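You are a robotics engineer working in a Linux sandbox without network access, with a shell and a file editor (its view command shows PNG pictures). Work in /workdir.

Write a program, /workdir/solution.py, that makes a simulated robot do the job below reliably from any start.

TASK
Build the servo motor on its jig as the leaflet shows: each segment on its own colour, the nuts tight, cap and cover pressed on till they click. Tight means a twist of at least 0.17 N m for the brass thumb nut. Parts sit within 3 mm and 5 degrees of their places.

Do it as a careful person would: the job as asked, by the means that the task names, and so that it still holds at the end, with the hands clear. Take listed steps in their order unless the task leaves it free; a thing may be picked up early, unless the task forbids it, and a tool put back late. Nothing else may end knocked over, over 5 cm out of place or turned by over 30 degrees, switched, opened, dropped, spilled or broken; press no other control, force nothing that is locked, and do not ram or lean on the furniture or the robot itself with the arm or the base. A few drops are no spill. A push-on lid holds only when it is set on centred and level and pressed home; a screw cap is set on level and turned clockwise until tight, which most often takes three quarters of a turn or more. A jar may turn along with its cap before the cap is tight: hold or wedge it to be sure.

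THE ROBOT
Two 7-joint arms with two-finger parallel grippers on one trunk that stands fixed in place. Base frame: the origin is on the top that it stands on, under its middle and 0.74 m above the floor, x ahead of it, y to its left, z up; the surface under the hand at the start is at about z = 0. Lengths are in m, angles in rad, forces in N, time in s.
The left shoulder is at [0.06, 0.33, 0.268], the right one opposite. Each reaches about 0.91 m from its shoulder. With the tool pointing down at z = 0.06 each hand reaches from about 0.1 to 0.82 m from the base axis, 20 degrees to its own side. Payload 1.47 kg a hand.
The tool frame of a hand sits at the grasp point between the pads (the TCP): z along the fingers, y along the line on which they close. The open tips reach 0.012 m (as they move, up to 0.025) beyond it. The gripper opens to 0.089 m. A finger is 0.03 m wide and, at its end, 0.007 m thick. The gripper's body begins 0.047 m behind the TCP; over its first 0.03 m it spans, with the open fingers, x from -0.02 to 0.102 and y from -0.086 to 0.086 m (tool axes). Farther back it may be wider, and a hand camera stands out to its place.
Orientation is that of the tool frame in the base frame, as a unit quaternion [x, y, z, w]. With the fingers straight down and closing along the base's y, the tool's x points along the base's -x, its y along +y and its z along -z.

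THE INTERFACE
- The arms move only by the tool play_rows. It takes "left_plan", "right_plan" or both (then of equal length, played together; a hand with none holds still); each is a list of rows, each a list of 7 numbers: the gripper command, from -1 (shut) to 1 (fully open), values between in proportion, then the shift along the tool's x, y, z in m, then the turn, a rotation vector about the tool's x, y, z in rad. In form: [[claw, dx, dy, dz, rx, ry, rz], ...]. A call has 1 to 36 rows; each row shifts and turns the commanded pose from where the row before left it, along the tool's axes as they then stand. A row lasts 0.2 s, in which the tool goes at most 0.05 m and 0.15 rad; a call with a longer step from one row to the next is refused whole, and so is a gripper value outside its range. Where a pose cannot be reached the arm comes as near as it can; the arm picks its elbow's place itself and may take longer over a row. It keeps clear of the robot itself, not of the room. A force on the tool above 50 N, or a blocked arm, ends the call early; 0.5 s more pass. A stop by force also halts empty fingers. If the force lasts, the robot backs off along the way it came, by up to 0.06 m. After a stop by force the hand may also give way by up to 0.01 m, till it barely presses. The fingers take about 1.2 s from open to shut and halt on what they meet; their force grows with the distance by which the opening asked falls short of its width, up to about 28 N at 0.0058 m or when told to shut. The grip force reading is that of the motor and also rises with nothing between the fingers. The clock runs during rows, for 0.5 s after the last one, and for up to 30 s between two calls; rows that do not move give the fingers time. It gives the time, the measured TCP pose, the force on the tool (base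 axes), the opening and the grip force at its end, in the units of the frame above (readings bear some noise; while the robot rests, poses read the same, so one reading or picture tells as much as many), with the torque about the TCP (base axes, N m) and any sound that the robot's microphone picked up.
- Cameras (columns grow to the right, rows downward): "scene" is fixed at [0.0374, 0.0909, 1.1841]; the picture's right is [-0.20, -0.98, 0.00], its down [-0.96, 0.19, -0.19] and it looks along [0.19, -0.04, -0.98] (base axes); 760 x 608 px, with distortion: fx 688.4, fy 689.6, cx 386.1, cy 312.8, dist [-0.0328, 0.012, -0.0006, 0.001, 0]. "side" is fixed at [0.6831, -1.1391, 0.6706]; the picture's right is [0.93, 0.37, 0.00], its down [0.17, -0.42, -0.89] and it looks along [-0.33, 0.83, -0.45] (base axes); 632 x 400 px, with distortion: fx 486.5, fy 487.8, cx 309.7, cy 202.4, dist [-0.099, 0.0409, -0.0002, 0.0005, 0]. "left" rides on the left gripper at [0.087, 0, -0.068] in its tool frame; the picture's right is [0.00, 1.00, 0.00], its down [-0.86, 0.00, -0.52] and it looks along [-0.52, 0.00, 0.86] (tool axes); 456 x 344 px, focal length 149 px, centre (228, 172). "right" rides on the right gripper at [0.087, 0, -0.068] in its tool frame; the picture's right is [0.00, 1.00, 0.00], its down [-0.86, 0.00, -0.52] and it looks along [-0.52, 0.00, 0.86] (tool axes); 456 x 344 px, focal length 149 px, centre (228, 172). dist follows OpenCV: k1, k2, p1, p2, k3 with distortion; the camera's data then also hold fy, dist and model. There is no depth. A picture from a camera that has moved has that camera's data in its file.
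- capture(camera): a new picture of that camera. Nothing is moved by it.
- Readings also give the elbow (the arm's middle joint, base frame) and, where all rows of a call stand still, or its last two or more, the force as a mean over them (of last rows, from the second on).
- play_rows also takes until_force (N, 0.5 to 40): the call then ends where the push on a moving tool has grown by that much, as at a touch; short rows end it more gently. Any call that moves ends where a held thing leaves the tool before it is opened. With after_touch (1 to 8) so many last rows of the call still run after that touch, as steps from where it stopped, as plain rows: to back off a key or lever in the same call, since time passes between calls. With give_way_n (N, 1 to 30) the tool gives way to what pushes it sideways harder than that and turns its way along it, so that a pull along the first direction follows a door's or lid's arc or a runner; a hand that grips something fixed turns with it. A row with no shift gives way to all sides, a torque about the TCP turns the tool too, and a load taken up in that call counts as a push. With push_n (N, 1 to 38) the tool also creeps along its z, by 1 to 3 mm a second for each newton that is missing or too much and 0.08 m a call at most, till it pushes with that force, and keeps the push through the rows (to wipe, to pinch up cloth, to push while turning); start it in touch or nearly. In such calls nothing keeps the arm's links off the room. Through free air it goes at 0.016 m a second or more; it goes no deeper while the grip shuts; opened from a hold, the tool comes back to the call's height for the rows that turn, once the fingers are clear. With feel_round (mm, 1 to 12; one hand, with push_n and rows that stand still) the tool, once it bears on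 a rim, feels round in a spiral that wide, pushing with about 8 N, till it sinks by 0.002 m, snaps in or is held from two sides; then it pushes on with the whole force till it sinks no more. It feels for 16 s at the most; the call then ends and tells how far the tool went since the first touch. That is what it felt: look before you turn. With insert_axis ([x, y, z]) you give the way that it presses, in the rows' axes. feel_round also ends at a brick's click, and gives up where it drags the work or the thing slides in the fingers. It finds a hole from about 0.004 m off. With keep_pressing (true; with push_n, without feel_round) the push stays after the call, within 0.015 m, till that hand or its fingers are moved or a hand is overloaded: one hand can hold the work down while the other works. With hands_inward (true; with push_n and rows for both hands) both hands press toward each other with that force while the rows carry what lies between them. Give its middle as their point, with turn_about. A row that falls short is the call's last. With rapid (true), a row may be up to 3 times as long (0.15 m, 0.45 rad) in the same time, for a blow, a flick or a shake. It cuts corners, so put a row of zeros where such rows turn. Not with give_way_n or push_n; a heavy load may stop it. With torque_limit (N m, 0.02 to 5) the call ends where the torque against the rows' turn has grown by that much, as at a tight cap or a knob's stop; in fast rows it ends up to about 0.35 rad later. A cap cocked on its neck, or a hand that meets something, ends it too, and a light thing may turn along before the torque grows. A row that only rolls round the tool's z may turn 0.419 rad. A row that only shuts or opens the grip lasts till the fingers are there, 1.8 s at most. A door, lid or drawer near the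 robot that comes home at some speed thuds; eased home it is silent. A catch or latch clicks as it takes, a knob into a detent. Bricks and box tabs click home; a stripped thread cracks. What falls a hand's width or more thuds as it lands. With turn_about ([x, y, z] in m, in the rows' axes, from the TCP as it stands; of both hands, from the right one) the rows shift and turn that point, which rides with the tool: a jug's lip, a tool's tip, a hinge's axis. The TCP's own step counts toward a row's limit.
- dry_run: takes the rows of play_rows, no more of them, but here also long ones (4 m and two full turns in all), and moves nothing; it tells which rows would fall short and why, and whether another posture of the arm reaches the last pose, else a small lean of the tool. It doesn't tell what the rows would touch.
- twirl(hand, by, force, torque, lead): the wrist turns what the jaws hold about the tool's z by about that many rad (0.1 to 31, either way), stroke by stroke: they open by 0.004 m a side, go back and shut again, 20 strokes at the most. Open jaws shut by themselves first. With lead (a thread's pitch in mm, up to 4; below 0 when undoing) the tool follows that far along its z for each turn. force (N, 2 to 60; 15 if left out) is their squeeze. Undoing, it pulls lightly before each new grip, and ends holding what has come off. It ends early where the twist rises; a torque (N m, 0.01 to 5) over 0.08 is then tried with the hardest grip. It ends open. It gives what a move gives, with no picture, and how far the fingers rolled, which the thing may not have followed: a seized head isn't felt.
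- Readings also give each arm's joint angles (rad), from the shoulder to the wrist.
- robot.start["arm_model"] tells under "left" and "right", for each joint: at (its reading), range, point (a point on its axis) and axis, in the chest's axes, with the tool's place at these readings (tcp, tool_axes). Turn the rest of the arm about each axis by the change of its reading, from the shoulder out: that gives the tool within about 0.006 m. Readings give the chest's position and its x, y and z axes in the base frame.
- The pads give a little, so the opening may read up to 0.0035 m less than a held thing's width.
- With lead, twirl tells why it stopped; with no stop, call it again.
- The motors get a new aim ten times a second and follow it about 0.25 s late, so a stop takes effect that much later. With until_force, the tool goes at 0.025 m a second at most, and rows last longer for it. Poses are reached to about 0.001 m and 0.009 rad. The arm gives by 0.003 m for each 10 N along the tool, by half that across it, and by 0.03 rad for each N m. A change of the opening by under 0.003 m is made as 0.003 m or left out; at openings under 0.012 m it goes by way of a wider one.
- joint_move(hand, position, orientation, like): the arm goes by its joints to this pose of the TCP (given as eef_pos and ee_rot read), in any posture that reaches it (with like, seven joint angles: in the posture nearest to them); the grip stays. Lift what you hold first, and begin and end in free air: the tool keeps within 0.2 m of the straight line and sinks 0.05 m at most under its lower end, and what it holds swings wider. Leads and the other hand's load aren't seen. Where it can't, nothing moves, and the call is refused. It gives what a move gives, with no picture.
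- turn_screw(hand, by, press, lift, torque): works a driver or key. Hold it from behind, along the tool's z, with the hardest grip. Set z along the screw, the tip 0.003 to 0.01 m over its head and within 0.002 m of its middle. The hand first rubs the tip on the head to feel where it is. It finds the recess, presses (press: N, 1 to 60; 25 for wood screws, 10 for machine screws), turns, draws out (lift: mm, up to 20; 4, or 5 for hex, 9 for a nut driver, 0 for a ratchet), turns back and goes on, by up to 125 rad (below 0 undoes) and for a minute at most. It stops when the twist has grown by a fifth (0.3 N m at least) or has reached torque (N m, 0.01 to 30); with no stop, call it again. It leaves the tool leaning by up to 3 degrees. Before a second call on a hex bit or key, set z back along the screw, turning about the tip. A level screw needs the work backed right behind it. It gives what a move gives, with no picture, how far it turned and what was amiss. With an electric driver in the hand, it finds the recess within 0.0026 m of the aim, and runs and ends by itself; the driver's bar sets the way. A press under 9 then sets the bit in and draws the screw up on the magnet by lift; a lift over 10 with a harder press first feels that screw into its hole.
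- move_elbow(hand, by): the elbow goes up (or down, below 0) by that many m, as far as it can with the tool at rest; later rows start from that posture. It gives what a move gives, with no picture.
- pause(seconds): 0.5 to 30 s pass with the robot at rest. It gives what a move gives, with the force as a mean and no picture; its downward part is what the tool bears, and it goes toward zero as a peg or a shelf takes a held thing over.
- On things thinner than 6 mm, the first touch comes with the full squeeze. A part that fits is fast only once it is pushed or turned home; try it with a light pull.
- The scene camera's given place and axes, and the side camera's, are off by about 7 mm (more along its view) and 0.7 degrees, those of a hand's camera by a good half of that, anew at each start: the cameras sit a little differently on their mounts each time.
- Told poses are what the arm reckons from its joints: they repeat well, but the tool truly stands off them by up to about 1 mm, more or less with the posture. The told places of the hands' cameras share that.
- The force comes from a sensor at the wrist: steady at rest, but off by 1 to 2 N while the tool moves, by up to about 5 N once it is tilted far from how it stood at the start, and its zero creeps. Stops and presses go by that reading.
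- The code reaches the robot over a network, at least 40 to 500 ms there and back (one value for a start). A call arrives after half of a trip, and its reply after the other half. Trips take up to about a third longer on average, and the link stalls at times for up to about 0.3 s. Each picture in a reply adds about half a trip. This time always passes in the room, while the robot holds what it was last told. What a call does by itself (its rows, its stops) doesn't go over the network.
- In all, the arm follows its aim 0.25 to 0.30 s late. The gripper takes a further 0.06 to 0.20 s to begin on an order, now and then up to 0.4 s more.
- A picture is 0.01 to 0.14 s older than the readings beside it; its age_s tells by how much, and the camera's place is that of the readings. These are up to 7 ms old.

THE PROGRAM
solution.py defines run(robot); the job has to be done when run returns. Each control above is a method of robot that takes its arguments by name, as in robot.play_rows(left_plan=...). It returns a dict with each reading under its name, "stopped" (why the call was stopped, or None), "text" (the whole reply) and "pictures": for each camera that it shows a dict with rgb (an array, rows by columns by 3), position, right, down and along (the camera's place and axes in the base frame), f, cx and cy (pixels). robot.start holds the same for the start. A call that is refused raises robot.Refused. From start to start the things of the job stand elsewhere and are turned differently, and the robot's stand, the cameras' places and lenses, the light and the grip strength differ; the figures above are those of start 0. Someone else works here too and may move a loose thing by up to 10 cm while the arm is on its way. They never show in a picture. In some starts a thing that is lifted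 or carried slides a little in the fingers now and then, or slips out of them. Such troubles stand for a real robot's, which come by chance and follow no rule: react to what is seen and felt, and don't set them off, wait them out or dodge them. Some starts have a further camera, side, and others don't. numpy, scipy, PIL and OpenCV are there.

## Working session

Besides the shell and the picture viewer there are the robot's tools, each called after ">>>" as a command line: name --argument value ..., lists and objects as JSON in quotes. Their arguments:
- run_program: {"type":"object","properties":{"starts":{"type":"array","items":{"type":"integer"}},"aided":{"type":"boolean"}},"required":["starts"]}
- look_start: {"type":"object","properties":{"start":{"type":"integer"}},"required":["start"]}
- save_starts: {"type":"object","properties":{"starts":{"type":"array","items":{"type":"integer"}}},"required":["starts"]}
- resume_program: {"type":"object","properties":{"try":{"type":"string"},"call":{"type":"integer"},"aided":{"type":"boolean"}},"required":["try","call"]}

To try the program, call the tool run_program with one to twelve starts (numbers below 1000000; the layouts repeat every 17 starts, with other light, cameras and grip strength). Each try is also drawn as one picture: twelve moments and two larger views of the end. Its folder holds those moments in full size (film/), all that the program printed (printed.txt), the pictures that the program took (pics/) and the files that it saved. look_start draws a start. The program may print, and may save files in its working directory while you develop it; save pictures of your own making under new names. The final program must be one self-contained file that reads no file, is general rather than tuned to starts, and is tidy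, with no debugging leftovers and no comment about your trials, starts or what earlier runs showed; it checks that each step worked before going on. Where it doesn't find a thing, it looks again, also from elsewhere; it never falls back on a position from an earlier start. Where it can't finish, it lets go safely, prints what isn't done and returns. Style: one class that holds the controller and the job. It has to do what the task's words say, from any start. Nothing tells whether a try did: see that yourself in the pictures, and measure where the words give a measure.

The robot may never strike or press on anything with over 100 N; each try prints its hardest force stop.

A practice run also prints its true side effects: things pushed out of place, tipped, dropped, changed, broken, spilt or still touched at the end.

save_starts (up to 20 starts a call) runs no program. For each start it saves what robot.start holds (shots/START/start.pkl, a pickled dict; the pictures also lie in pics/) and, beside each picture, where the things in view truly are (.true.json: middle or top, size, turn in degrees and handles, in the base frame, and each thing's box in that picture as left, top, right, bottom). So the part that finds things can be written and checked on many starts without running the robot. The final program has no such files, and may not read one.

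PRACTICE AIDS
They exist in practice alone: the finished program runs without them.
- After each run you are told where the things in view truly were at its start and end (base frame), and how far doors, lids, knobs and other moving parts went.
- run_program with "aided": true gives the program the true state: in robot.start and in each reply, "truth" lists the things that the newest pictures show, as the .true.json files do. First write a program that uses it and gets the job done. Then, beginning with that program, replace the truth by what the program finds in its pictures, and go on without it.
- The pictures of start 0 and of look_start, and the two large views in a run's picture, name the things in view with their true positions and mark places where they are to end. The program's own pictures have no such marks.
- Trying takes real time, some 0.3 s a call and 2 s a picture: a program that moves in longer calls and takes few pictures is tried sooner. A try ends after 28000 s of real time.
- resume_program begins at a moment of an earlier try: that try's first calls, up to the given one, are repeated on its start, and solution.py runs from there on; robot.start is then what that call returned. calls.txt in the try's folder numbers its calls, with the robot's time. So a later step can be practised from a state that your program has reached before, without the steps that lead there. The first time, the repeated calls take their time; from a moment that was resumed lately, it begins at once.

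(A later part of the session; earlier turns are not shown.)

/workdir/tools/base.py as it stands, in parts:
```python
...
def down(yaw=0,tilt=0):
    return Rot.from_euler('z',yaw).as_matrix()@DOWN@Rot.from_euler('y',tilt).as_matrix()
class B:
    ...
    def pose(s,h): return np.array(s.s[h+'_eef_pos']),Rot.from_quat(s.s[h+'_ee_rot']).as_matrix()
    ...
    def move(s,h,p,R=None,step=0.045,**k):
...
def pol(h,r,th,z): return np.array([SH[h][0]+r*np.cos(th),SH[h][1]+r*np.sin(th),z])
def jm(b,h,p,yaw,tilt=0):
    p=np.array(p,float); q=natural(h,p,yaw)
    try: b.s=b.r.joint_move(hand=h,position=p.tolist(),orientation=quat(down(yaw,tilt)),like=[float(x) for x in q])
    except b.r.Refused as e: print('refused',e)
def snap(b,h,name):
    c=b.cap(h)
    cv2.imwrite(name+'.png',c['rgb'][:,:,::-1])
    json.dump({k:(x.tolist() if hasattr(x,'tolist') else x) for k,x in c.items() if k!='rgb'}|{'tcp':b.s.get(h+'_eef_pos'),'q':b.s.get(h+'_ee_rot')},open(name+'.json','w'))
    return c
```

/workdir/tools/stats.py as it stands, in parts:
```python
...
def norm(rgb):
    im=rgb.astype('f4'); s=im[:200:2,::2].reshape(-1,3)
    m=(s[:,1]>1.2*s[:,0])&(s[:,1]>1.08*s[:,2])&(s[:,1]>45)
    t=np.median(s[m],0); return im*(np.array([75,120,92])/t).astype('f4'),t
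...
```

View /workdir/v/a.png

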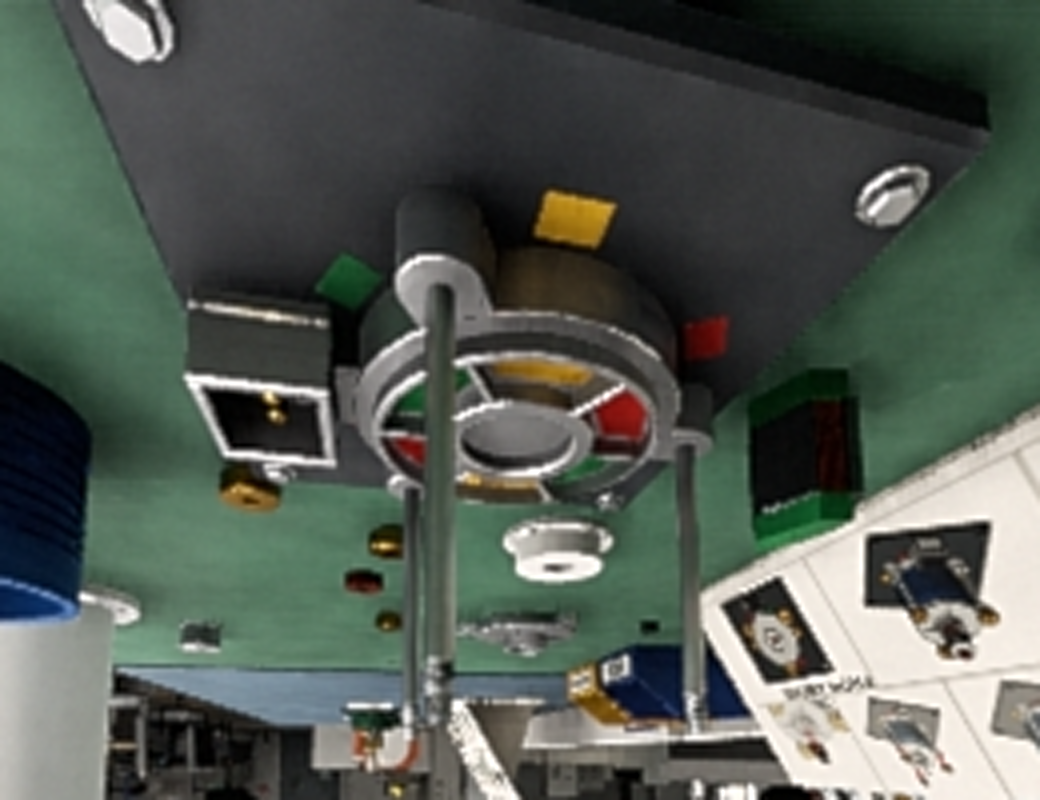

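View /workdir/v/b.png

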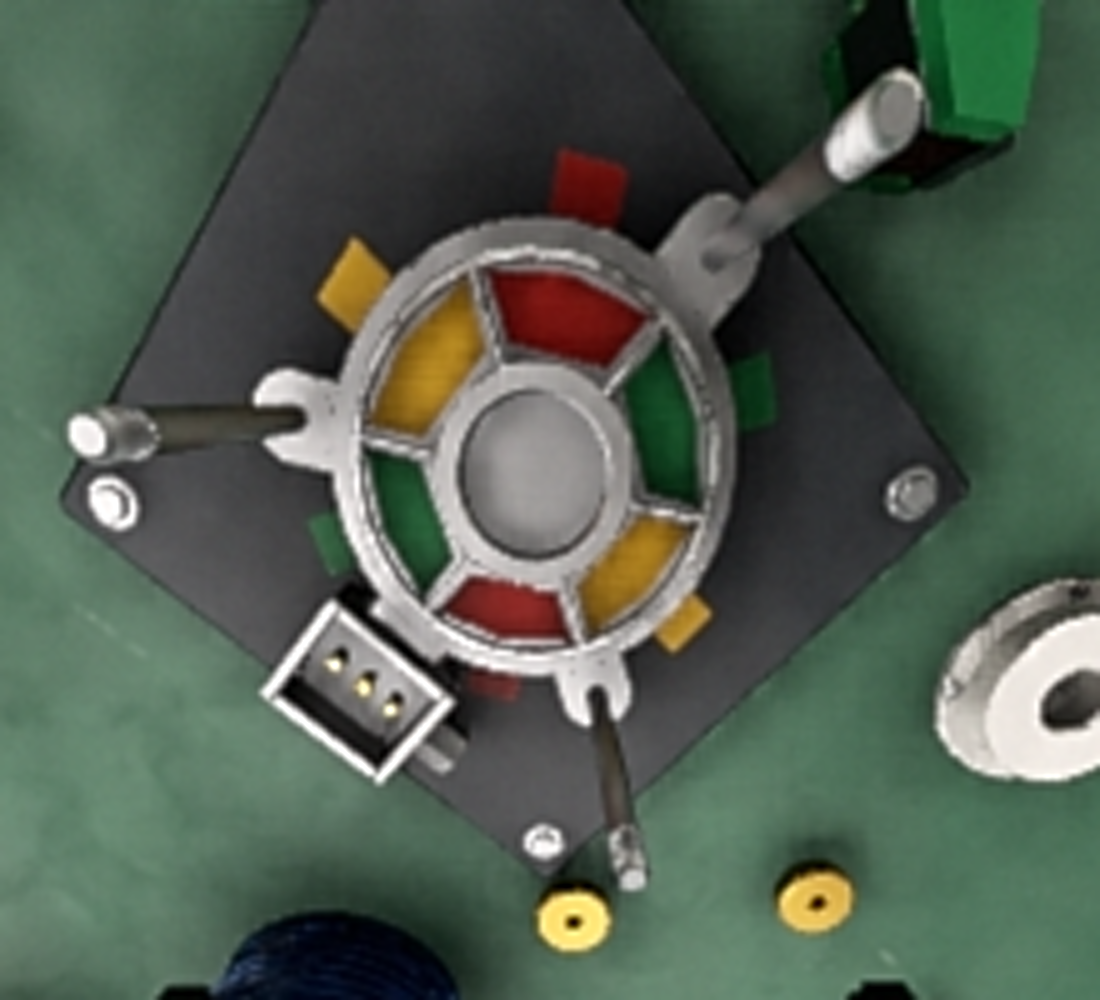

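```bash
cd /workdir
cat > tools/mech.py <<'E'
from base import *
def tip(w): return np.sqrt(.055**2-(.035465-(.0888-w)/2)**2)-.042+.012
S={'left':1,'right':-1}
JIG=np.array([0.3405,0.0003]);
class M(B):
    def __init__(s,robot):
        super().__init__(robot)
        for h in S: s.claw[h]=float(np.clip(s.s[h+'_grip_width']/0.0444-1,-1,1))
    def park(s,h): jm(s,h,pol(h,0.35,1.3*S[h],0.36),1.3*S[h]+np.pi)
    def grip(s,h,w):
        s.claw[h]=float(np.clip(w/0.0444-1,-1,1))
        s.s=s.r.play_rows(**{h+'_plan':[[s.claw[h],0,0,0,0,0,0]]}); return s.s[h+'_grip_width']
    def exact(s,h,p,R=None):
        for i in range(3):
            s.move(h,p,R,step=0.03)
            if np.linalg.norm(s.pose(h)[0]-p)<0.0003: break
    def say(s,h,t):
        p,R=s.pose(h); w=s.s[h+'_grip_width']
        print(f'{t:14s} t={s.s["t"]:.0f} p={p*1000} tipz={1000*(p[2]-tip(w)):.1f} w={w*1000:.1f} F={np.array(s.s[h+"_wrist_force"])} T={np.array(s.s[h+"_wrist_torque"])} {s.s["stopped"]} {[v for k,v in s.s.items() if "sound" in k]}')
    def lower(s,h,d,force=4,step=0.002,**k):
        n=int(np.ceil(d/step)); R=s.pose(h)[1]; v=R.T@np.array([0,0,-d/n])
        s.s=s.r.play_rows(**{h+'_plan':[[s.claw[h],*map(float,v),0,0,0]]*n},until_force=force,**k)
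    def up(s,h,z):
        p=s.pose(h)[0]; s.move(h,[p[0],p[1],z])
    def truth(s,h,name,near):
        t=s.r.capture(camera=h).get('truth',[])
        if isinstance(t,dict): t=t['things']
        t=[x for x in t if name in x['name']]
        return min(t,key=lambda x:np.linalg.norm(np.array(x['centre'][:2])-near[:2])) if t else None
    def show(s,*names):
        t=s.r.capture(camera='scene').get('truth',[])
        if isinstance(t,dict): t=t['things']
        for x in t:
            if any(n in x['name'] for n in names) and np.linalg.norm(np.array(x['centre'][:2])-JIG)<0.09: print('   ',x['name'],x['centre'],x['yaw'],x['tilt'],x['foot_top_z'])
    def pick(s,h,xy,yaw,w,ztip,slack=0.012,zup=0.22):
        s.grip(h,min(0.0888,w+slack))
        jm(s,h,[xy[0],xy[1],zup],yaw)
        s.move(h,[xy[0],xy[1],ztip+tip(w)+0.02],down(yaw))
        s.exact(h,np.array([xy[0],xy[1],ztip+tip(w)]),down(yaw))
        s.grip(h,0); s.say(h,'gripped'); s.up(h,zup); s.say(h,'lifted')
E
cat > solution.py <<'E'
import sys
sys.path.insert(0,'/workdir/tools')
from mech import *
def run(robot):
    b=M(robot); print(list(robot.start))
    b.park('right'); h='left'
    jm(b,h,[0.465,0.078,0.22],0)
    t=b.truth(h,'bearing',np.array([0.465,0.078])); print(t)
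    b.pick(h,t['centre'],-1.2,0.032,0.005)
    snap(b,h,'b1')
    jm(b,h,[*JIG,0.2],0)
    b.exact(h,np.array([*JIG,0.075]),down(0)); b.say(h,'over'); snap(b,h,'b2')
    b.lower(h,0.035); b.say(h,'touch'); print(b.s['text']); snap(b,h,'b3')
    b.grip(h,0.04); b.say(h,'open'); b.up(h,0.1); snap(b,h,'b4'); b.up(h,0.2)
    b.show('bearing')
    for name,near,k in (('red',(0.354,0.257),0),('yellow',(0.329,0.353),1),('green',(0.209,0.354),2)):
        jm(b,h,[*near,0.22],0)
        t=b.truth(h,name,np.array(near)); print(t)
        a=np.radians(t['yaw']); d=np.array([np.cos(a),np.sin(a)])
        c=np.array(t['centre'][:2])-0.002*d
        sg=1 if np.cos(a+np.pi/2)>0 else -1
        b.pick(h,c,a+sg*np.pi/2,0.014,0.044)
        snap(b,h,f's{k}a')
        A=np.radians(30+60*k); P=JIG+0.030*np.array([np.cos(A),np.sin(A)])
        jm(b,h,[*P,0.22],A+sg*np.pi/2)
        b.exact(h,np.array([*P,0.11]),down(A+sg*np.pi/2)); b.say(h,'over'); snap(b,h,f's{k}b')
        b.lower(h,0.03); b.say(h,'touch'); snap(b,h,f's{k}c')
        b.grip(h,0.021); b.say(h,'open'); b.up(h,0.14); snap(b,h,f's{k}d'); b.up(h,0.22)
        b.show('segment')
E
```

```text
(no output)
```

>>> run_program --starts '[0]' --aided true

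```text
start 0: the program ran to its end; ended at 109 s after 93 calls; force stops 0; side effects: none; picture: runs/011_start0/film.png
truly, at the start (base frame, m): motor bearing middle [0.169, 0.106, 0.005], turned 122.0 degrees; motor bearing middle [0.465, 0.078, 0.005], turned -80.0 degrees; yellow stator segment middle [0.329, 0.353, 0.026], turned 98.0 degrees; green stator segment middle [0.44, -0.007, 0.026], turned -22.0 degrees; red stator segment middle [0.354, 0.257, 0.026], turned 170.0 degrees; yellow stator segment middle [0.247, 0.526, 0.026], turned -173.0 degrees; green stator segment middle [0.209, 0.354, 0.026], turned 116.0 degrees; red stator segment middle [0.291, 0.172, 0.026], turned -33.0 degrees; orange bus ring middle [0.452, 0.333, 0.005], turned 64.0 degrees; blue stator housing middle [0.151, -0.071, 0.034], turned -170.0 degrees; servo rotor middle [0.079, -0.17, 0.07], turned -94.0 degrees; front shield middle [0.426, -0.364, 0.014], turned 91.0 degrees; brown lip seal middle [0.292, -0.245, 0.005], turned -33.0 degrees; black shaft spacer middle [0.548, -0.343, 0.005], turned 97.0 degrees; toothed pulley middle [0.143, -0.433, 0.011], turned 170.0 degrees; brass thumb nut middle [0.248, -0.102, 0.007], turned -54.0 degrees
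truly, at the end (base frame, m): motor bearing middle [0.169, 0.106, 0.005], turned 122.0 degrees; motor bearing middle [0.34, 0.0, 0.033], turned -12.0 degrees; yellow stator segment middle [0.341, 0.031, 0.054], turned 90.0 degrees; green stator segment middle [0.44, -0.007, 0.026], turned -22.0 degrees; red stator segment middle [0.368, 0.016, 0.054], turned 29.0 degrees; yellow stator segment middle [0.247, 0.526, 0.026], turned -173.0 degrees; green stator segment middle [0.209, 0.354, 0.026], turned 116.0 degrees; red stator segment middle [0.291, 0.172, 0.026], turned -33.0 degrees; orange bus ring middle [0.452, 0.333, 0.005], turned 64.0 degrees; blue stator housing middle [0.151, -0.071, 0.034], turned -170.0 degrees; servo rotor middle [0.079, -0.17, 0.07], turned -94.0 degrees; front shield middle [0.426, -0.364, 0.014], turned 91.0 degrees; brown lip seal middle [0.292, -0.245, 0.005], turned -33.0 degrees; black shaft spacer middle [0.548, -0.343, 0.005], turned 97.0 degrees; toothed pulley middle [0.143, -0.433, 0.011], turned 170.0 degrees; brass thumb nut middle [0.248, -0.102, 0.007], turned -54.0 degrees
       t=60 p=[366.7  14.7  96.6] tipz=71.6 w=21.2 F=[0.  0.5 0. ] T=[-0.08  0.    0.  ] None []
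    red stator segment [0.367, 0.016, 0.054] 30.0 0 [0.028, 0.079]
{'name': 'yellow stator segment', 'centre': [0.329, 0.353, 0.026], 'size': [0.018, 0.04, 0.051], 'yaw': 98.0, 'tilt': 0, 'foot_top_z': [0.0, 0.051]}
gripped        t=77 p=[329.5 351.8  68.4] tipz=43.4 w=14.0 F=[0.  0.  0.1] T=[-0.02 -0.01  0.  ] None []
lifted         t=78 p=[329.3 350.9 219.7] tipz=194.7 w=14.0 F=[ 0.2  0.6 -0.8] T=[-0.09  0.03  0.01] None []
over           t=83 p=[340.3  29.8 110.1] tipz=85.1 w=14.0 F=[ 0.   0.4 -0.9] T=[-0.06  0.    0.  ] None []
touch          t=84 p=[340.9  29.7 104.1] tipz=79.1 w=14.0 F=[0.4 0.1 0.4] T=[-0.09  0.01 -0.01] stopped in row 5 (left hand): the force on the tool changed by as much as was asked; the commanded pose now lies on the row's line, as far along as the tool got []
open           t=86 p=[339.8  29.7 104.1] tipz=79.1 w=21.2 F=[0.1 0.5 0.2] T=[-0.08  0.02  0.  ] None []
    yellow stator segment [0.34, 0.031, 0.054] 89.0 0 [0.028, 0.079]
    red stator segment [0.368, 0.016, 0.054] 29.0 0 [0.028, 0.079]
refused it found no way there; nothing moved
{'name': 'green stator segment', 'centre': [0.209, 0.354, 0.026], 'size': [0.018, 0.04, 0.051], 'yaw': 116.0, 'tilt': 0, 'foot_top_z': [0.0, 0.051]}
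refused it found no way there; nothing moved
short left [0.2099 0.3522 0.089 ] [ 0.0122 -0.0281  0.0118]
short left [0.2099 0.3522 0.069 ] [ 0.0126 -0.0274  0.0321]
short left [0.2099 0.3522 0.069 ] [ 0.0125 -0.0274  0.032 ]
short left [0.2099 0.3522 0.069 ] [ 0.0125 -0.0274  0.0321]
gripped        t=95 p=[222.4 324.7 101. ] tipz=76.7 w=0.0 F=[0.1 0.5 0.1] T=[-0.08  0.01  0.  ] None []
short left [0.2224 0.3247 0.22  ] [ 0.     -0.0001 -0.118 ]
lifted         t=96 p=[222.4 324.6 102. ] tipz=77.7 w=0.0 F=[ 0.2  0.7 -0.3] T=[-0.11  0.02  0.  ] None []
over           t=103 p=[314.7  15.4 109.9] tipz=85.6 w=0.0 F=[0.  0.4 0.1] T=[-0.07  0.01  0.01] None []
touch          t=105 p=[314.9  15.3  93.7] tipz=69.4 w=0.0 F=[ 0.2  0.5 -0.2] T=[-0.07  0.03  0.  ] stopped in row 10 (left hand): the force on the tool changed by as much as was asked; the commanded pose now lies on the row's line, as far along as the tool got []
open           t=107 p=[314.9  15.2  93.7] tipz=68.7 w=20.8 F=[0.  0.2 0.7] T=[-0.08 -0.02  0.  ] None []
    yellow stator segment [0.341, 0.031, 0.054] 90.0 0 [0.028, 0.079]
    red stator segment [0.368, 0.016, 0.054] 29.0 0 [0.028, 0.079]
```

```bash
cd /workdir && cat runs/011_start0/printed.txt | cut -c1-420 | head -50; cat > tools/tile.py <<'E'
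import sys,cv2,numpy as np
# tile.py out scale cols x0 y0 x1 y1 files...
o,s,c=sys.argv[1],float(sys.argv[2]),int(sys.argv[3]);x0,y0,x1,y1=map(int,sys.argv[4:8])
ims=[]
for f in sys.argv[8:]:
    im=cv2.resize(cv2.imread(f)[y0:y1,x0:x1],None,fx=s,fy=s,interpolation=cv2.INTER_CUBIC); cv2.putText(im,f.split('/')[-1][:-4],(4,16),0,.55,(255,255,0),1); ims.append(im)
while len(ims)%c: ims.append(0*ims[0])
cv2.imwrite(o,np.vstack([np.hstack(ims[i:i+c]) for i in range(0,len(ims),c)]))
E
cd runs/011_start0 && python ../../tools/tile.py ../../v/a.png 2.5 4 148 110 308 270 b1.png b2.png b3.png b4.png s0a.png s0b.png s0c.png s0d.png s1a.png s1b.png s1c.png s1d.png
```

```text
['stopped', 'text', 't', 'left_eef_pos', 'left_ee_rot', 'left_wrist_force', 'left_wrist_torque', 'left_grip_width', 'left_grip_force', 'left_joint angles', 'left_elbow', 'right_eef_pos', 'right_ee_rot', 'right_wrist_force', 'right_wrist_torque', 'right_grip_width', 'right_grip_force', 'right_joint angles', 'right_elbow', 'chest position', 'chest axes', 'truth', 'pictures', 'arm_model']
{'name': 'motor bearing', 'centre': [0.465, 0.078, 0.005], 'size': [0.032, 0.032, 0.01], 'yaw': -80.0, 'tilt': 0, 'foot_top_z': [0.0, 0.01]}
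gripped        t=19 p=[464.7  78.   29.8] tipz=5.3 w=32.0 F=[-0.1  0.3  0.1] T=[-0.03  0.    0.  ] None []
lifted         t=20 p=[464.7  78.7 220.5] tipz=196.0 w=32.0 F=[-0.4 -0.1 -0.6] T=[ 0.   -0.07  0.  ] None []
over           t=30 p=[340.4   0.9  74.7] tipz=50.2 w=32.0 F=[ 0.   0.4 -0.7] T=[-0.06  0.    0.01] None []
touch          t=32 p=[340.5   0.6  63.6] tipz=39.1 w=32.0 F=[-0.2  0.4  0.4] T=[-0.05 -0.05  0.  ] stopped in row 8 (left hand): the force on the tool changed by as much as was asked; the commanded pose now lies on the row's line, as far along as the tool got []
t: 31.9
left_eef_pos: [0.3405, 0.0006, 0.0636]
left_ee_rot: [0.003, 1.0, 0.0, 0.002]
left_wrist_force: [-0.2, 0.4, 0.4]
left_wrist_torque: [-0.05, -0.05, 0.0]
left_grip_width: 0.032
left_grip_force: 27.8
left_joint angles: [0.712, 0.162, 0.152, 2.381, -0.049, 0.599, -2.244]
left_elbow: [0.1289, 0.26, 0.5491]
right_eef_pos: [0.1534, -0.6671, 0.3602]
right_ee_rot: [0.796, -0.605, -0.001, -0.001]
right_wrist_force: [0.3, 0.5, -0.1]
right_wrist_torque: [-0.07, 0.02, 0.0]
right_grip_width: 0.0888
right_grip_force: 0.0
right_joint angles: [-1.239, -0.426, -0.047, 2.073, -0.019, 1.496, 0.019]
right_elbow: [0.0338, -0.2611, 0.5571]
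left joints allow a turn about the tool's z of: [0.873, -5.411]
chest position: [0.0, 0.0, 0.268]
chest axes: [[1.0, 0.0, 0.0], [0.0, 1.0, 0.0], [0.0, 0.0, 1.0]]
stopped in row 8 (left hand): the force on the tool changed by as much as was asked; the commanded pose now lies on the row's line, as far along as the tool got
open           t=34 p=[340.5   0.6  63.5] tipz=39.6 w=39.6 F=[-0.3  0.4 -0.1] T=[-0.07 -0.05  0.01] None []
    motor bearing [0.34, 0.0, 0.033] -12.0 0 [0.028, 0.038]
{'name': 'red stator segment', 'centre': [0.354, 0.257, 0.026], 'size': [0.018, 0.04, 0.051], 'yaw': 170.0, 'tilt': 0, 'foot_top_z': [0.0, 0.051]}
gripped        t=46 p=[356.1 257.7  68.5] tipz=43.5 w=14.0 F=[ 0.3  0.2 -0.1] T=[ 0.   -0.01  0.01] None []
lifted         t=47 p=[355.1 258.  220.5] tipz=195.5 w=14.0 F=[ 0.3 -0.1 -1.2] T=[0.01 0.04 0.01] None []
over           t=56 p=[366.4  15.8 109.9] tipz=84.9 w=14.0 F=[ 0.2  0.2 -1.1] T=[-0.04  0.03  0.  ] None []
touch          t=58 p=[366.7  14.7  96.7] tipz=71.7 w=14.0 F=[0.5 0.3 0.2] T=[-0.08  0.02 -0.01] stopped in row 9 (left hand): the force on the tool changed by as much as was asked; the commanded pose now lies on the row's line, as far along as the tool got []
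open           t=60 p=[366.7  14.7  96.6] tipz=71.6 w=21.2 F=[0.  0.5 0. ] T=[-0.08  0.    0.  ] None []
    red stator segment [0.367, 0.016, 0.054] 30.0 0 [0.028, 0.079]
{'name': 'yellow stator segment', 'centre': [0.329, 0.353, 0.026], 'size': [0.018, 0.04, 0.051], 'yaw': 98.0, 'tilt': 0, 'foot_top_z': [0.0, 0.051]}
gripped        t=77 p=[329.5 351.8  68.4] tipz=43.4 w=14.0 F=[0.  0.  0.1] T=[-0.02 -0.01  0.  ] None []
lifted         t=78 p=[329.3 350.9 219.7] tipz=194.7 w=14.0 F=[ 0.2  0.6 -0.8] T=[-0.09  0.03  0.01] None []
over           t=83 p=[340.3  29.8 110.1] tipz=85.1 w=14.0 F=[ 0.   0.4 -0.9] T=[-0.06  0.    0.  ] None []
touch          t=84 p=[340.9  29.7 104.1] tipz=79.1 w=14.0 F=[0.4 0.1 0.4] T=[-0.09  0.01 -0.01] stopped in row 5 (left hand): the force on the tool changed by as much as was asked; the commanded pose now lies on the row's line, as far along as the tool got []
open           t=86 p=[339.8  29.7 104.1] tipz=79.1 w=21.2 F=[0.1 0.5 0.2] T=[-0.08  0.02  0.  ] None []
    yellow stator segment [0.34, 0.031, 0.054] 89.0 0 [0.028, 0.079]
    red stator segment [0.368, 0.016, 0.054] 29.0 0 [0.028, 0.079]
refused it found no way there; nothing moved
{'name': 'green stator segment', 'centre': [0.209, 0.354, 0.026], 'size': [0.018, 0.04, 0.051], 'yaw': 116.0, 'tilt': 0, 'foot_top_z': [0.0, 0.051]}
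refused it found no way there; nothing moved
short left [0.2099 0.3522 0.089 ] [ 0.0122 -0.0281  0.0118]
short left [0.2099 0.3522 0.069 ] [ 0.0126 -0.0274  0.0321]
short left [0.2099 0.3522 0.069 ] [ 0.0125 -0.0274  0.032 ]
```

View /workdir/v/a.png

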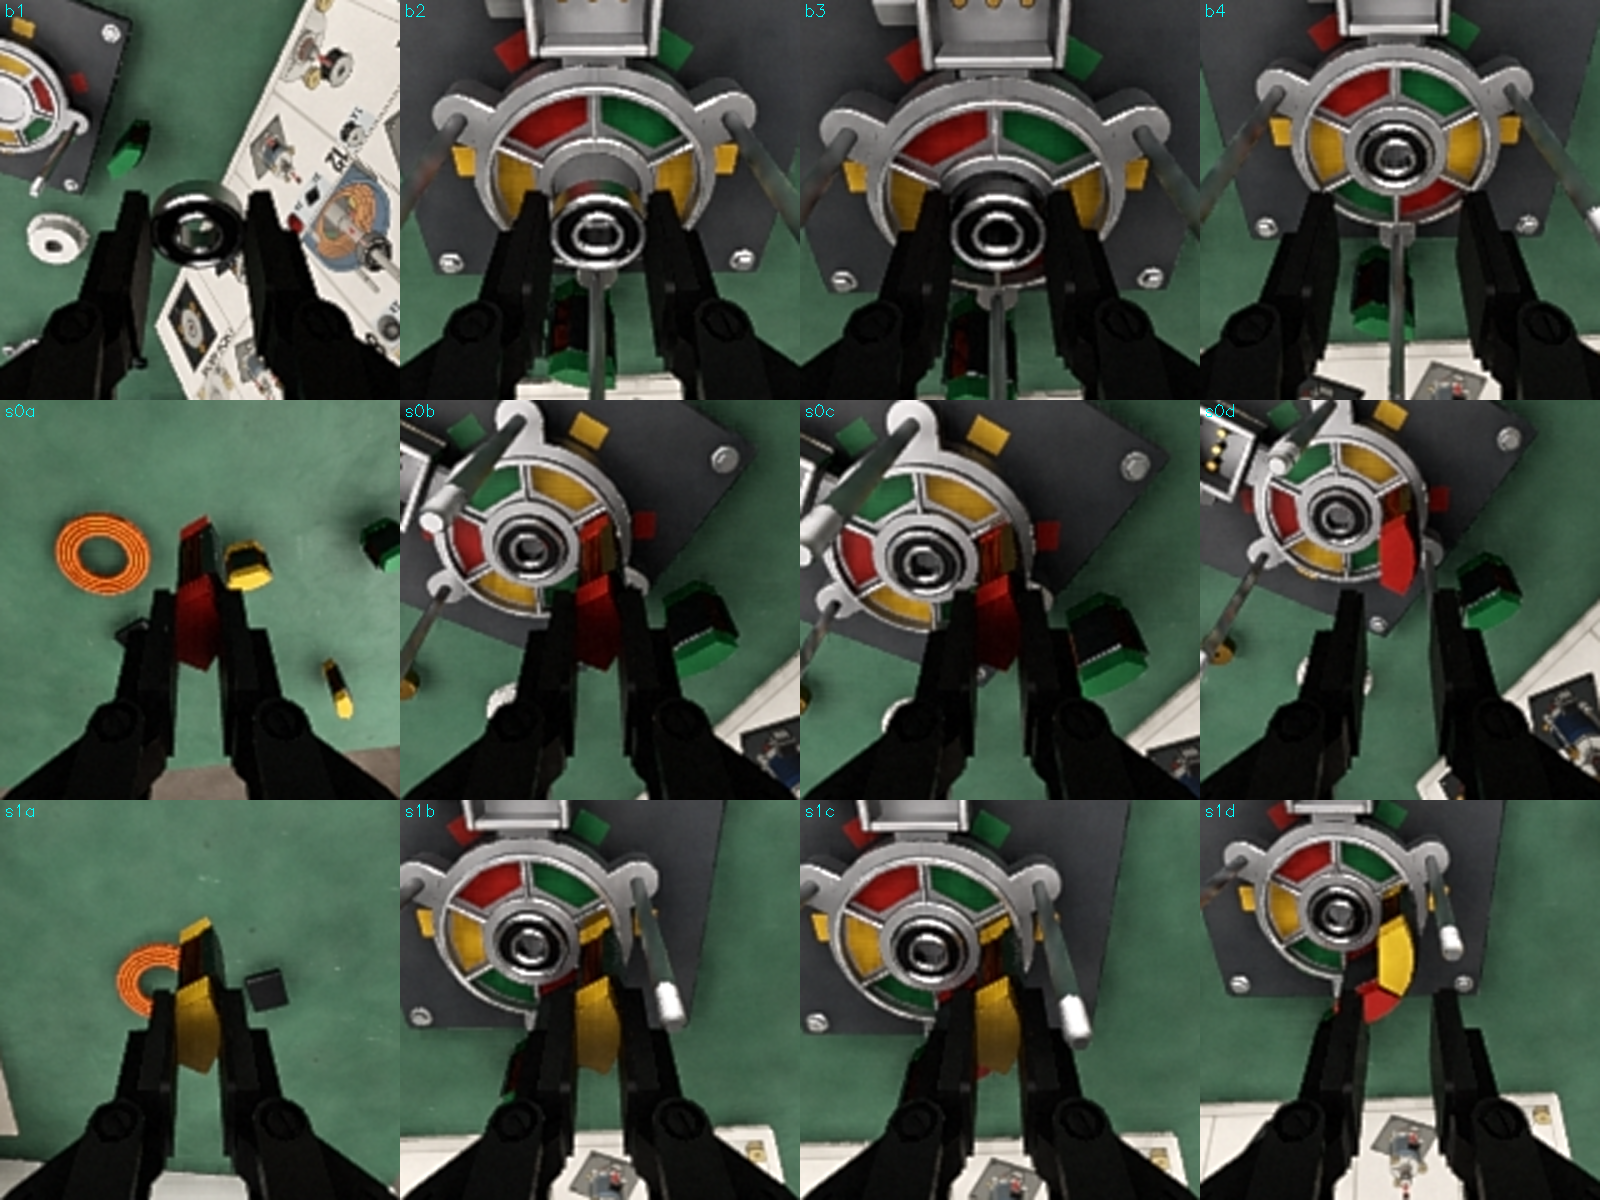

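```bash
cd /workdir && cat > solution.py <<'E'
import sys
sys.path.insert(0,'/workdir/tools')
from mech import *
def run(robot):
    b=M(robot)
    b.park('right'); h='left'
    jm(b,h,[0.465,0.078,0.22],0)
    t=b.truth(h,'bearing',np.array([0.465,0.078]))
    b.pick(h,t['centre'],-1.2,0.032,0.007)
    jm(b,h,[*JIG,0.2],0)
    b.exact(h,np.array([*JIG,0.075]),down(0)); b.say(h,'over')
    b.lower(h,0.035); b.say(h,'touch')
    b.grip(h,0.04); b.say(h,'open'); b.up(h,0.2)
    b.show('bearing')
    for name,near,k,sg in (('red',(0.354,0.257),0,-1),('yellow',(0.329,0.353),1,-1),('green',(0.209,0.354),2,1),('red',(0.291,0.172),3,1),('green',(0.44,-0.007),5,-1),('yellow',(0.247,0.526),4,1)):
        jm(b,h,[near[0]+.05,near[1],0.22],np.pi)
        t=b.truth(h,name,np.array(near))
        a=np.radians(t['yaw']); d=np.array([np.cos(a),np.sin(a)])
        c=np.array(t['centre'][:2])-0.002*d
        b.pick(h,c,a+sg*np.pi/2,0.014,0.044,zup=0.19)
        A=np.radians(30+60*k); P=JIG+0.030*np.array([np.cos(A),np.sin(A)])
        jm(b,h,[*P,0.22],A+sg*np.pi/2)
        b.exact(h,np.array([*P,0.11]),down(A+sg*np.pi/2))
        b.lower(h,0.03); b.say(h,'touch')
        b.grip(h,0.021); b.up(h,0.14); snap(b,h,f's{k}d'); b.up(h,0.22)
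    b.show('segment')
    jm(b,h,[0.452,0.333,0.22],0)
    t=b.truth(h,'ring',np.array([0.452,0.333]))
    b.pick(h,t['centre'],0,0.080,0.003); snap(b,h,'r1')
    jm(b,h,[*JIG,0.2],0)
    b.exact(h,np.array([*JIG,0.115]),down(0)); b.say(h,'over'); snap(b,h,'r2')
    b.lower(h,0.03); b.say(h,'touch')
    b.grip(h,0.0888); b.say(h,'open'); b.up(h,0.15); snap(b,h,'r3'); b.up(h,0.25)
    b.show('ring')
    b.park('left'); h='right'
    jm(b,h,[0.15,-0.15,0.28],-2)
    t=b.truth(h,'rotor',np.array([0.079,-0.17])); print(t)
    b.pick(h,t['centre'],-1.7,0.012,0.078,zup=0.25); snap(b,h,'o1')
    b.move(h,[0.2,-0.15,0.27]);
    jm(b,h,[*JIG,0.27],0);
    b.exact(h,np.array([*JIG,0.20]),down(0)); b.say(h,'over'); snap(b,h,'o2')
    b.lower(h,0.06,step=0.003); b.say(h,'touch'); snap(b,h,'o3')
    if not b.s['stopped']: b.lower(h,0.04); b.say(h,'touch'); snap(b,h,'o4')
    b.show('rotor','ring','segment')
E
```

```text
(no output)
```

>>> run_program --starts '[0]' --aided true

```text
start 0: the program ran to its end; ended at 244 s after 174 calls; force stops 0; side effects: sm rotor is still touched; picture: runs/012_start0/film.png
truly, at the start (base frame, m): motor bearing middle [0.169, 0.106, 0.005], turned 122.0 degrees; motor bearing middle [0.465, 0.078, 0.005], turned -80.0 degrees; yellow stator segment middle [0.329, 0.353, 0.026], turned 98.0 degrees; green stator segment middle [0.44, -0.007, 0.026], turned -22.0 degrees; red stator segment middle [0.354, 0.257, 0.026], turned 170.0 degrees; yellow stator segment middle [0.247, 0.526, 0.026], turned -173.0 degrees; green stator segment middle [0.209, 0.354, 0.026], turned 116.0 degrees; red stator segment middle [0.291, 0.172, 0.026], turned -33.0 degrees; orange bus ring middle [0.452, 0.333, 0.005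], turned 64.0 degrees; blue stator housing middle [0.151, -0.071, 0.034], turned -170.0 degrees; servo rotor middle [0.079, -0.17, 0.07], turned -94.0 degrees; front shield middle [0.426, -0.364, 0.014], turned 91.0 degrees; brown lip seal middle [0.292, -0.245, 0.005], turned -33.0 degrees; black shaft spacer middle [0.548, -0.343, 0.005], turned 97.0 degrees; toothed pulley middle [0.143, -0.433, 0.011], turned 170.0 degrees; brass thumb nut middle [0.248, -0.102, 0.007], turned -54.0 degrees
truly, at the end (base frame, m): motor bearing middle [0.169, 0.106, 0.005], turned 122.0 degrees; motor bearing middle [0.422, 0.044, 0.012], turned 14.0 degrees; yellow stator segment middle [0.34, 0.032, 0.054], turned 89.0 degrees; green stator segment middle [0.352, -0.013, 0.043], turned -124.0 degrees; red stator segment middle [0.368, 0.017, 0.054], turned 32.0 degrees; yellow stator segment middle [0.335, -0.041, 0.07], turned -109.0 degrees; green stator segment middle [0.209, 0.354, 0.026], turned 116.0 degrees; red stator segment middle [0.31, -0.017, 0.054], turned -150.0 degrees; orange bus ring middle [0.346, 0.011, 0.076], turned 54.0 degrees; blue stator housing middle [0.151, -0.071, 0.034], turned -170.0 degrees; servo rotor middle [0.341, 0.001, 0.129], turned 3.0 degrees; front shield middle [0.426, -0.364, 0.014], turned 91.0 degrees; brown lip seal middle [0.292, -0.245, 0.005], turned -33.0 degrees; black shaft spacer middle [0.548, -0.343, 0.005], turned 97.0 degrees; toothed pulley middle [0.143, -0.433, 0.011], turned 170.0 degrees; brass thumb nut middle [0.248, -0.102, 0.007], turned -54.0 degrees
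0.02  0.02] stopped in row 2 (left hand): the force on the tool changed by as much as was asked; the commanded pose now lies on the row's line, as far along as the tool got []
    yellow stator segment [0.34, 0.032, 0.054] 89.0 0 [0.028, 0.079]
    green stator segment [0.352, -0.013, 0.043] -114.0 90 [0.034, 0.052]
    red stator segment [0.368, 0.016, 0.054] 32.0 0 [0.028, 0.079]
    yellow stator segment [0.336, -0.039, 0.071] -98.0 23 [0.039, 0.102]
    red stator segment [0.312, -0.016, 0.054] -150.0 0 [0.028, 0.079]
gripped        t=200 p=[451.3 333.5  18.1] tipz=2.7 w=80.0 F=[0.6 0.7 0.2] T=[-0.09  0.11  0.01] None []
lifted         t=202 p=[452.1 332.8 219.9] tipz=204.5 w=80.0 F=[ 0.1  0.8 -0.6] T=[-0.12  0.02  0.01] None []
over           t=211 p=[340.6   0.3 114.9] tipz=99.5 w=80.0 F=[ 0.1  0.6 -0.2] T=[-0.1   0.02  0.01] None []
touch          t=212 p=[341.3  -0.7 113.5] tipz=98.1 w=80.0 F=[0.3 0.4 0.1] T=[-0.1   0.06  0.  ] stopped in row 4 (left hand): the force on the tool changed by as much as was asked; the commanded pose now lies on the row's line, as far along as the tool got []
open           t=213 p=[341.   -0.1 113.4] tipz=101.4 w=88.8 F=[ 0.3  0.7 -0.3] T=[-0.11  0.06  0.01] None []
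    orange bus ring [0.35, 0.02, 0.08] 58.0 0 [0.075, 0.085]
{'name': 'servo rotor', 'centre': [0.079, -0.17, 0.07], 'size': [0.042, 0.042, 0.139], 'yaw': -94.0, 'tilt': 0, 'foot_top_z': [0.0, 0.139]}
gripped        t=231 p=[  78.9 -170.2  103. ] tipz=78.1 w=12.0 F=[ 0.2  0.5 -0.2] T=[-0.08  0.03  0.  ] None []
lifted         t=232 p=[  78.  -170.4  249.2] tipz=224.3 w=12.0 F=[-0.1  0.7 -3.6] T=[-0.09 -0.03  0.01] None []
over           t=240 p=[340.4   0.5 200.1] tipz=175.2 w=12.0 F=[ 0.   0.9 -4. ] T=[-0.14  0.    0.  ] None []
touch          t=244 p=[341.1   0.  162.5] tipz=137.6 w=12.0 F=[-0.6  0.3 -3.1] T=[-0.11 -0.03  0.01] stopped in row 15 (right hand): the force on the tool changed by as much as was asked; the commanded pose now lies on the row's line, as far along as the tool got []
    yellow stator segment [0.34, 0.032, 0.054] 89.0 0 [0.028, 0.079]
    green stator segment [0.352, -0.013, 0.043] -124.0 90 [0.034, 0.052]
    red stator segment [0.368, 0.017, 0.054] 32.0 0 [0.028, 0.079]
    yellow stator segment [0.335, -0.041, 0.07] -109.0 24 [0.039, 0.1]
    red stator segment [0.31, -0.017, 0.054] -150.0 6 [0.027, 0.081]
    orange bus ring [0.346, 0.011, 0.076] 54.0 36 [0.047, 0.105]
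    servo rotor [0.341, 0.001, 0.129] 3.0 0 [0.06, 0.199]
```

```bash
cd /workdir && cd runs/012_start0 && sed 's/stopped in row.*got//' printed.txt | cut -c1-200 | grep -v lifted; tail -3 calls.txt | cut -c1-200; python ../../tools/tile.py ../../v/a.png 2.5 4 148 110 308 270 s4d.png r1.png r2.png r3.png o?.png
```

```text
gripped        t=19 p=[465.2  78.7  31.3] tipz=6.8 w=32.0 F=[ 0.2  0.1 -0.3] T=[-0.02  0.03  0.  ] None []
short left [0.3405 0.0003 0.075 ] [ 0.0014  0.0013 -0.001 ]
over           t=30 p=[340.9   0.8  74.6] tipz=50.3 w=0.0 F=[-0.1  0.6 -0.4] T=[-0.09 -0.01  0.  ] None []
touch          t=33 p=[340.5  -0.1  57.2] tipz=32.9 w=0.0 F=[ 0.4 -0.4  0.4] T=[ 0.02  0.08 -0.02]  []
open           t=34 p=[340.8   0.1  58.3] tipz=34.4 w=40.0 F=[ 1.  -1.8  0.9] T=[0.14 0.07 0.01] None []
short left [0.3408 0.0001 0.2   ] [-0.0008  0.0018 -0.0009]
gripped        t=48 p=[355.7 256.7  68. ] tipz=43.0 w=14.0 F=[0.  0.4 0. ] T=[-0.08 -0.01  0.  ] None []
touch          t=58 p=[366.6  15.   99.4] tipz=74.4 w=14.0 F=[-0.1  0.8  0.2] T=[-0.09  0.04  0.  ]  []
gripped        t=75 p=[328.8 350.1  69.3] tipz=44.3 w=14.0 F=[0.2 0.4 0.1] T=[-0.13 -0.01  0.01] None []
touch          t=83 p=[340.8  30.  103.5] tipz=78.5 w=14.0 F=[-0.7  1.2  0.2] T=[-0.06  0.04  0.  ]  []
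short left [0.2099 0.3522 0.069 ] [ 0.0017 -0.0004  0.0114]
short left [0.2099 0.3522 0.069 ] [0.0029 0.0006 0.0096]
short left [0.2099 0.3522 0.069 ] [0.0028 0.0007 0.0075]
gripped        t=97 p=[212.7 352.9  76.5] tipz=52.2 w=0.0 F=[0.  0.4 0.1] T=[-0.06 -0.01  0.  ] None []
touch          t=108 p=[314.6  15.5  80. ] tipz=55.7 w=0.0 F=[-0.3  0.2  0.1] T=[-0.08  0.01  0.  ] None []
gripped        t=123 p=[289.  173.1  68.4] tipz=43.4 w=14.0 F=[-0.1  0.7  0. ] T=[-0.06  0.    0.  ] None []
touch          t=135 p=[314.7 -14.2 101.4] tipz=76.4 w=14.0 F=[-0.1  0.5  0.2] T=[-0.07  0.1   0.  ]  []
gripped        t=149 p=[436.7  -8.1  68.8] tipz=43.8 w=14.0 F=[2.3 0.3 0.1] T=[-0.14  0.16 -0.02] None []
touch          t=156 p=[366.4 -14.7 102.6] tipz=77.6 w=14.0 F=[-0.2  0.2 -1.2] T=[-0.06 -0.01  0.  ]  []
gripped        t=171 p=[248.9 526.7  69.2] tipz=44.2 w=14.0 F=[0.5 0.9 0. ] T=[-0.13  0.05  0.01] None []
short left [ 0.3405 -0.0297  0.11  ] [ 0.0018 -0.0018  0.0079]
short left [ 0.3405 -0.0297  0.11  ] [ 0.0014 -0.0023  0.0075]
short left [ 0.3405 -0.0297  0.11  ] [ 0.0005 -0.0036  0.0067]
touch          t=181 p=[341.1 -33.8 116.7] tipz=91.7 w=14.4 F=[-0.4  1.6  2.3] T=[-0.07  0.02  0.02]  []
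    yellow stator segment [0.34, 0.032, 0.054] 89.0 0 [0.028, 0.079]
    green stator segment [0.352, -0.013, 0.043] -114.0 90 [0.034, 0.052]
    red stator segment [0.368, 0.016, 0.054] 32.0 0 [0.028, 0.079]
    yellow stator segment [0.336, -0.039, 0.071] -98.0 23 [0.039, 0.102]
    red stator segment [0.312, -0.016, 0.054] -150.0 0 [0.028, 0.079]
gripped        t=200 p=[451.3 333.5  18.1] tipz=2.7 w=80.0 F=[0.6 0.7 0.2] T=[-0.09  0.11  0.01] None []
over           t=211 p=[340.6   0.3 114.9] tipz=99.5 w=80.0 F=[ 0.1  0.6 -0.2] T=[-0.1   0.02  0.01] None []
touch          t=212 p=[341.3  -0.7 113.5] tipz=98.1 w=80.0 F=[0.3 0.4 0.1] T=[-0.1   0.06  0.  ]  []
open           t=213 p=[341.   -0.1 113.4] tipz=101.4 w=88.8 F=[ 0.3  0.7 -0.3] T=[-0.11  0.06  0.01] None []
    orange bus ring [0.35, 0.02, 0.08] 58.0 0 [0.075, 0.085]
{'name': 'servo rotor', 'centre': [0.079, -0.17, 0.07], 'size': [0.042, 0.042, 0.139], 'yaw': -94.0, 'tilt': 0, 'foot_top_z': [0.0, 0.139]}
gripped        t=231 p=[  78.9 -170.2  103. ] tipz=78.1 w=12.0 F=[ 0.2  0.5 -0.2] T=[-0.08  0.03  0.  ] None []
over           t=240 p=[340.4   0.5 200.1] tipz=175.2 w=12.0 F=[ 0.   0.9 -4. ] T=[-0.14  0.    0.  ] None []
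touch          t=244 p=[341.1   0.  162.5] tipz=137.6 w=12.0 F=[-0.6  0.3 -3.1] T=[-0.11 -0.03  0.01]  []
    yellow stator segment [0.34, 0.032, 0.054] 89.0 0 [0.028, 0.079]
    green stator segment [0.352, -0.013, 0.043] -124.0 90 [0.034, 0.052]
    red stator segment [0.368, 0.017, 0.054] 32.0 0 [0.028, 0.079]
    yellow stator segment [0.335, -0.041, 0.07] -109.0 24 [0.039, 0.1]
    red stator segment [0.31, -0.017, 0.054] -150.0 6 [0.027, 0.081]
    orange bus ring [0.346, 0.011, 0.076] 54.0 36 [0.047, 0.105]
    servo rotor [0.341, 0.001, 0.129] 3.0 0 [0.06, 0.199]
172 244.1 s play_rows
173 244.1 s capture
174 244.2 s capture
```

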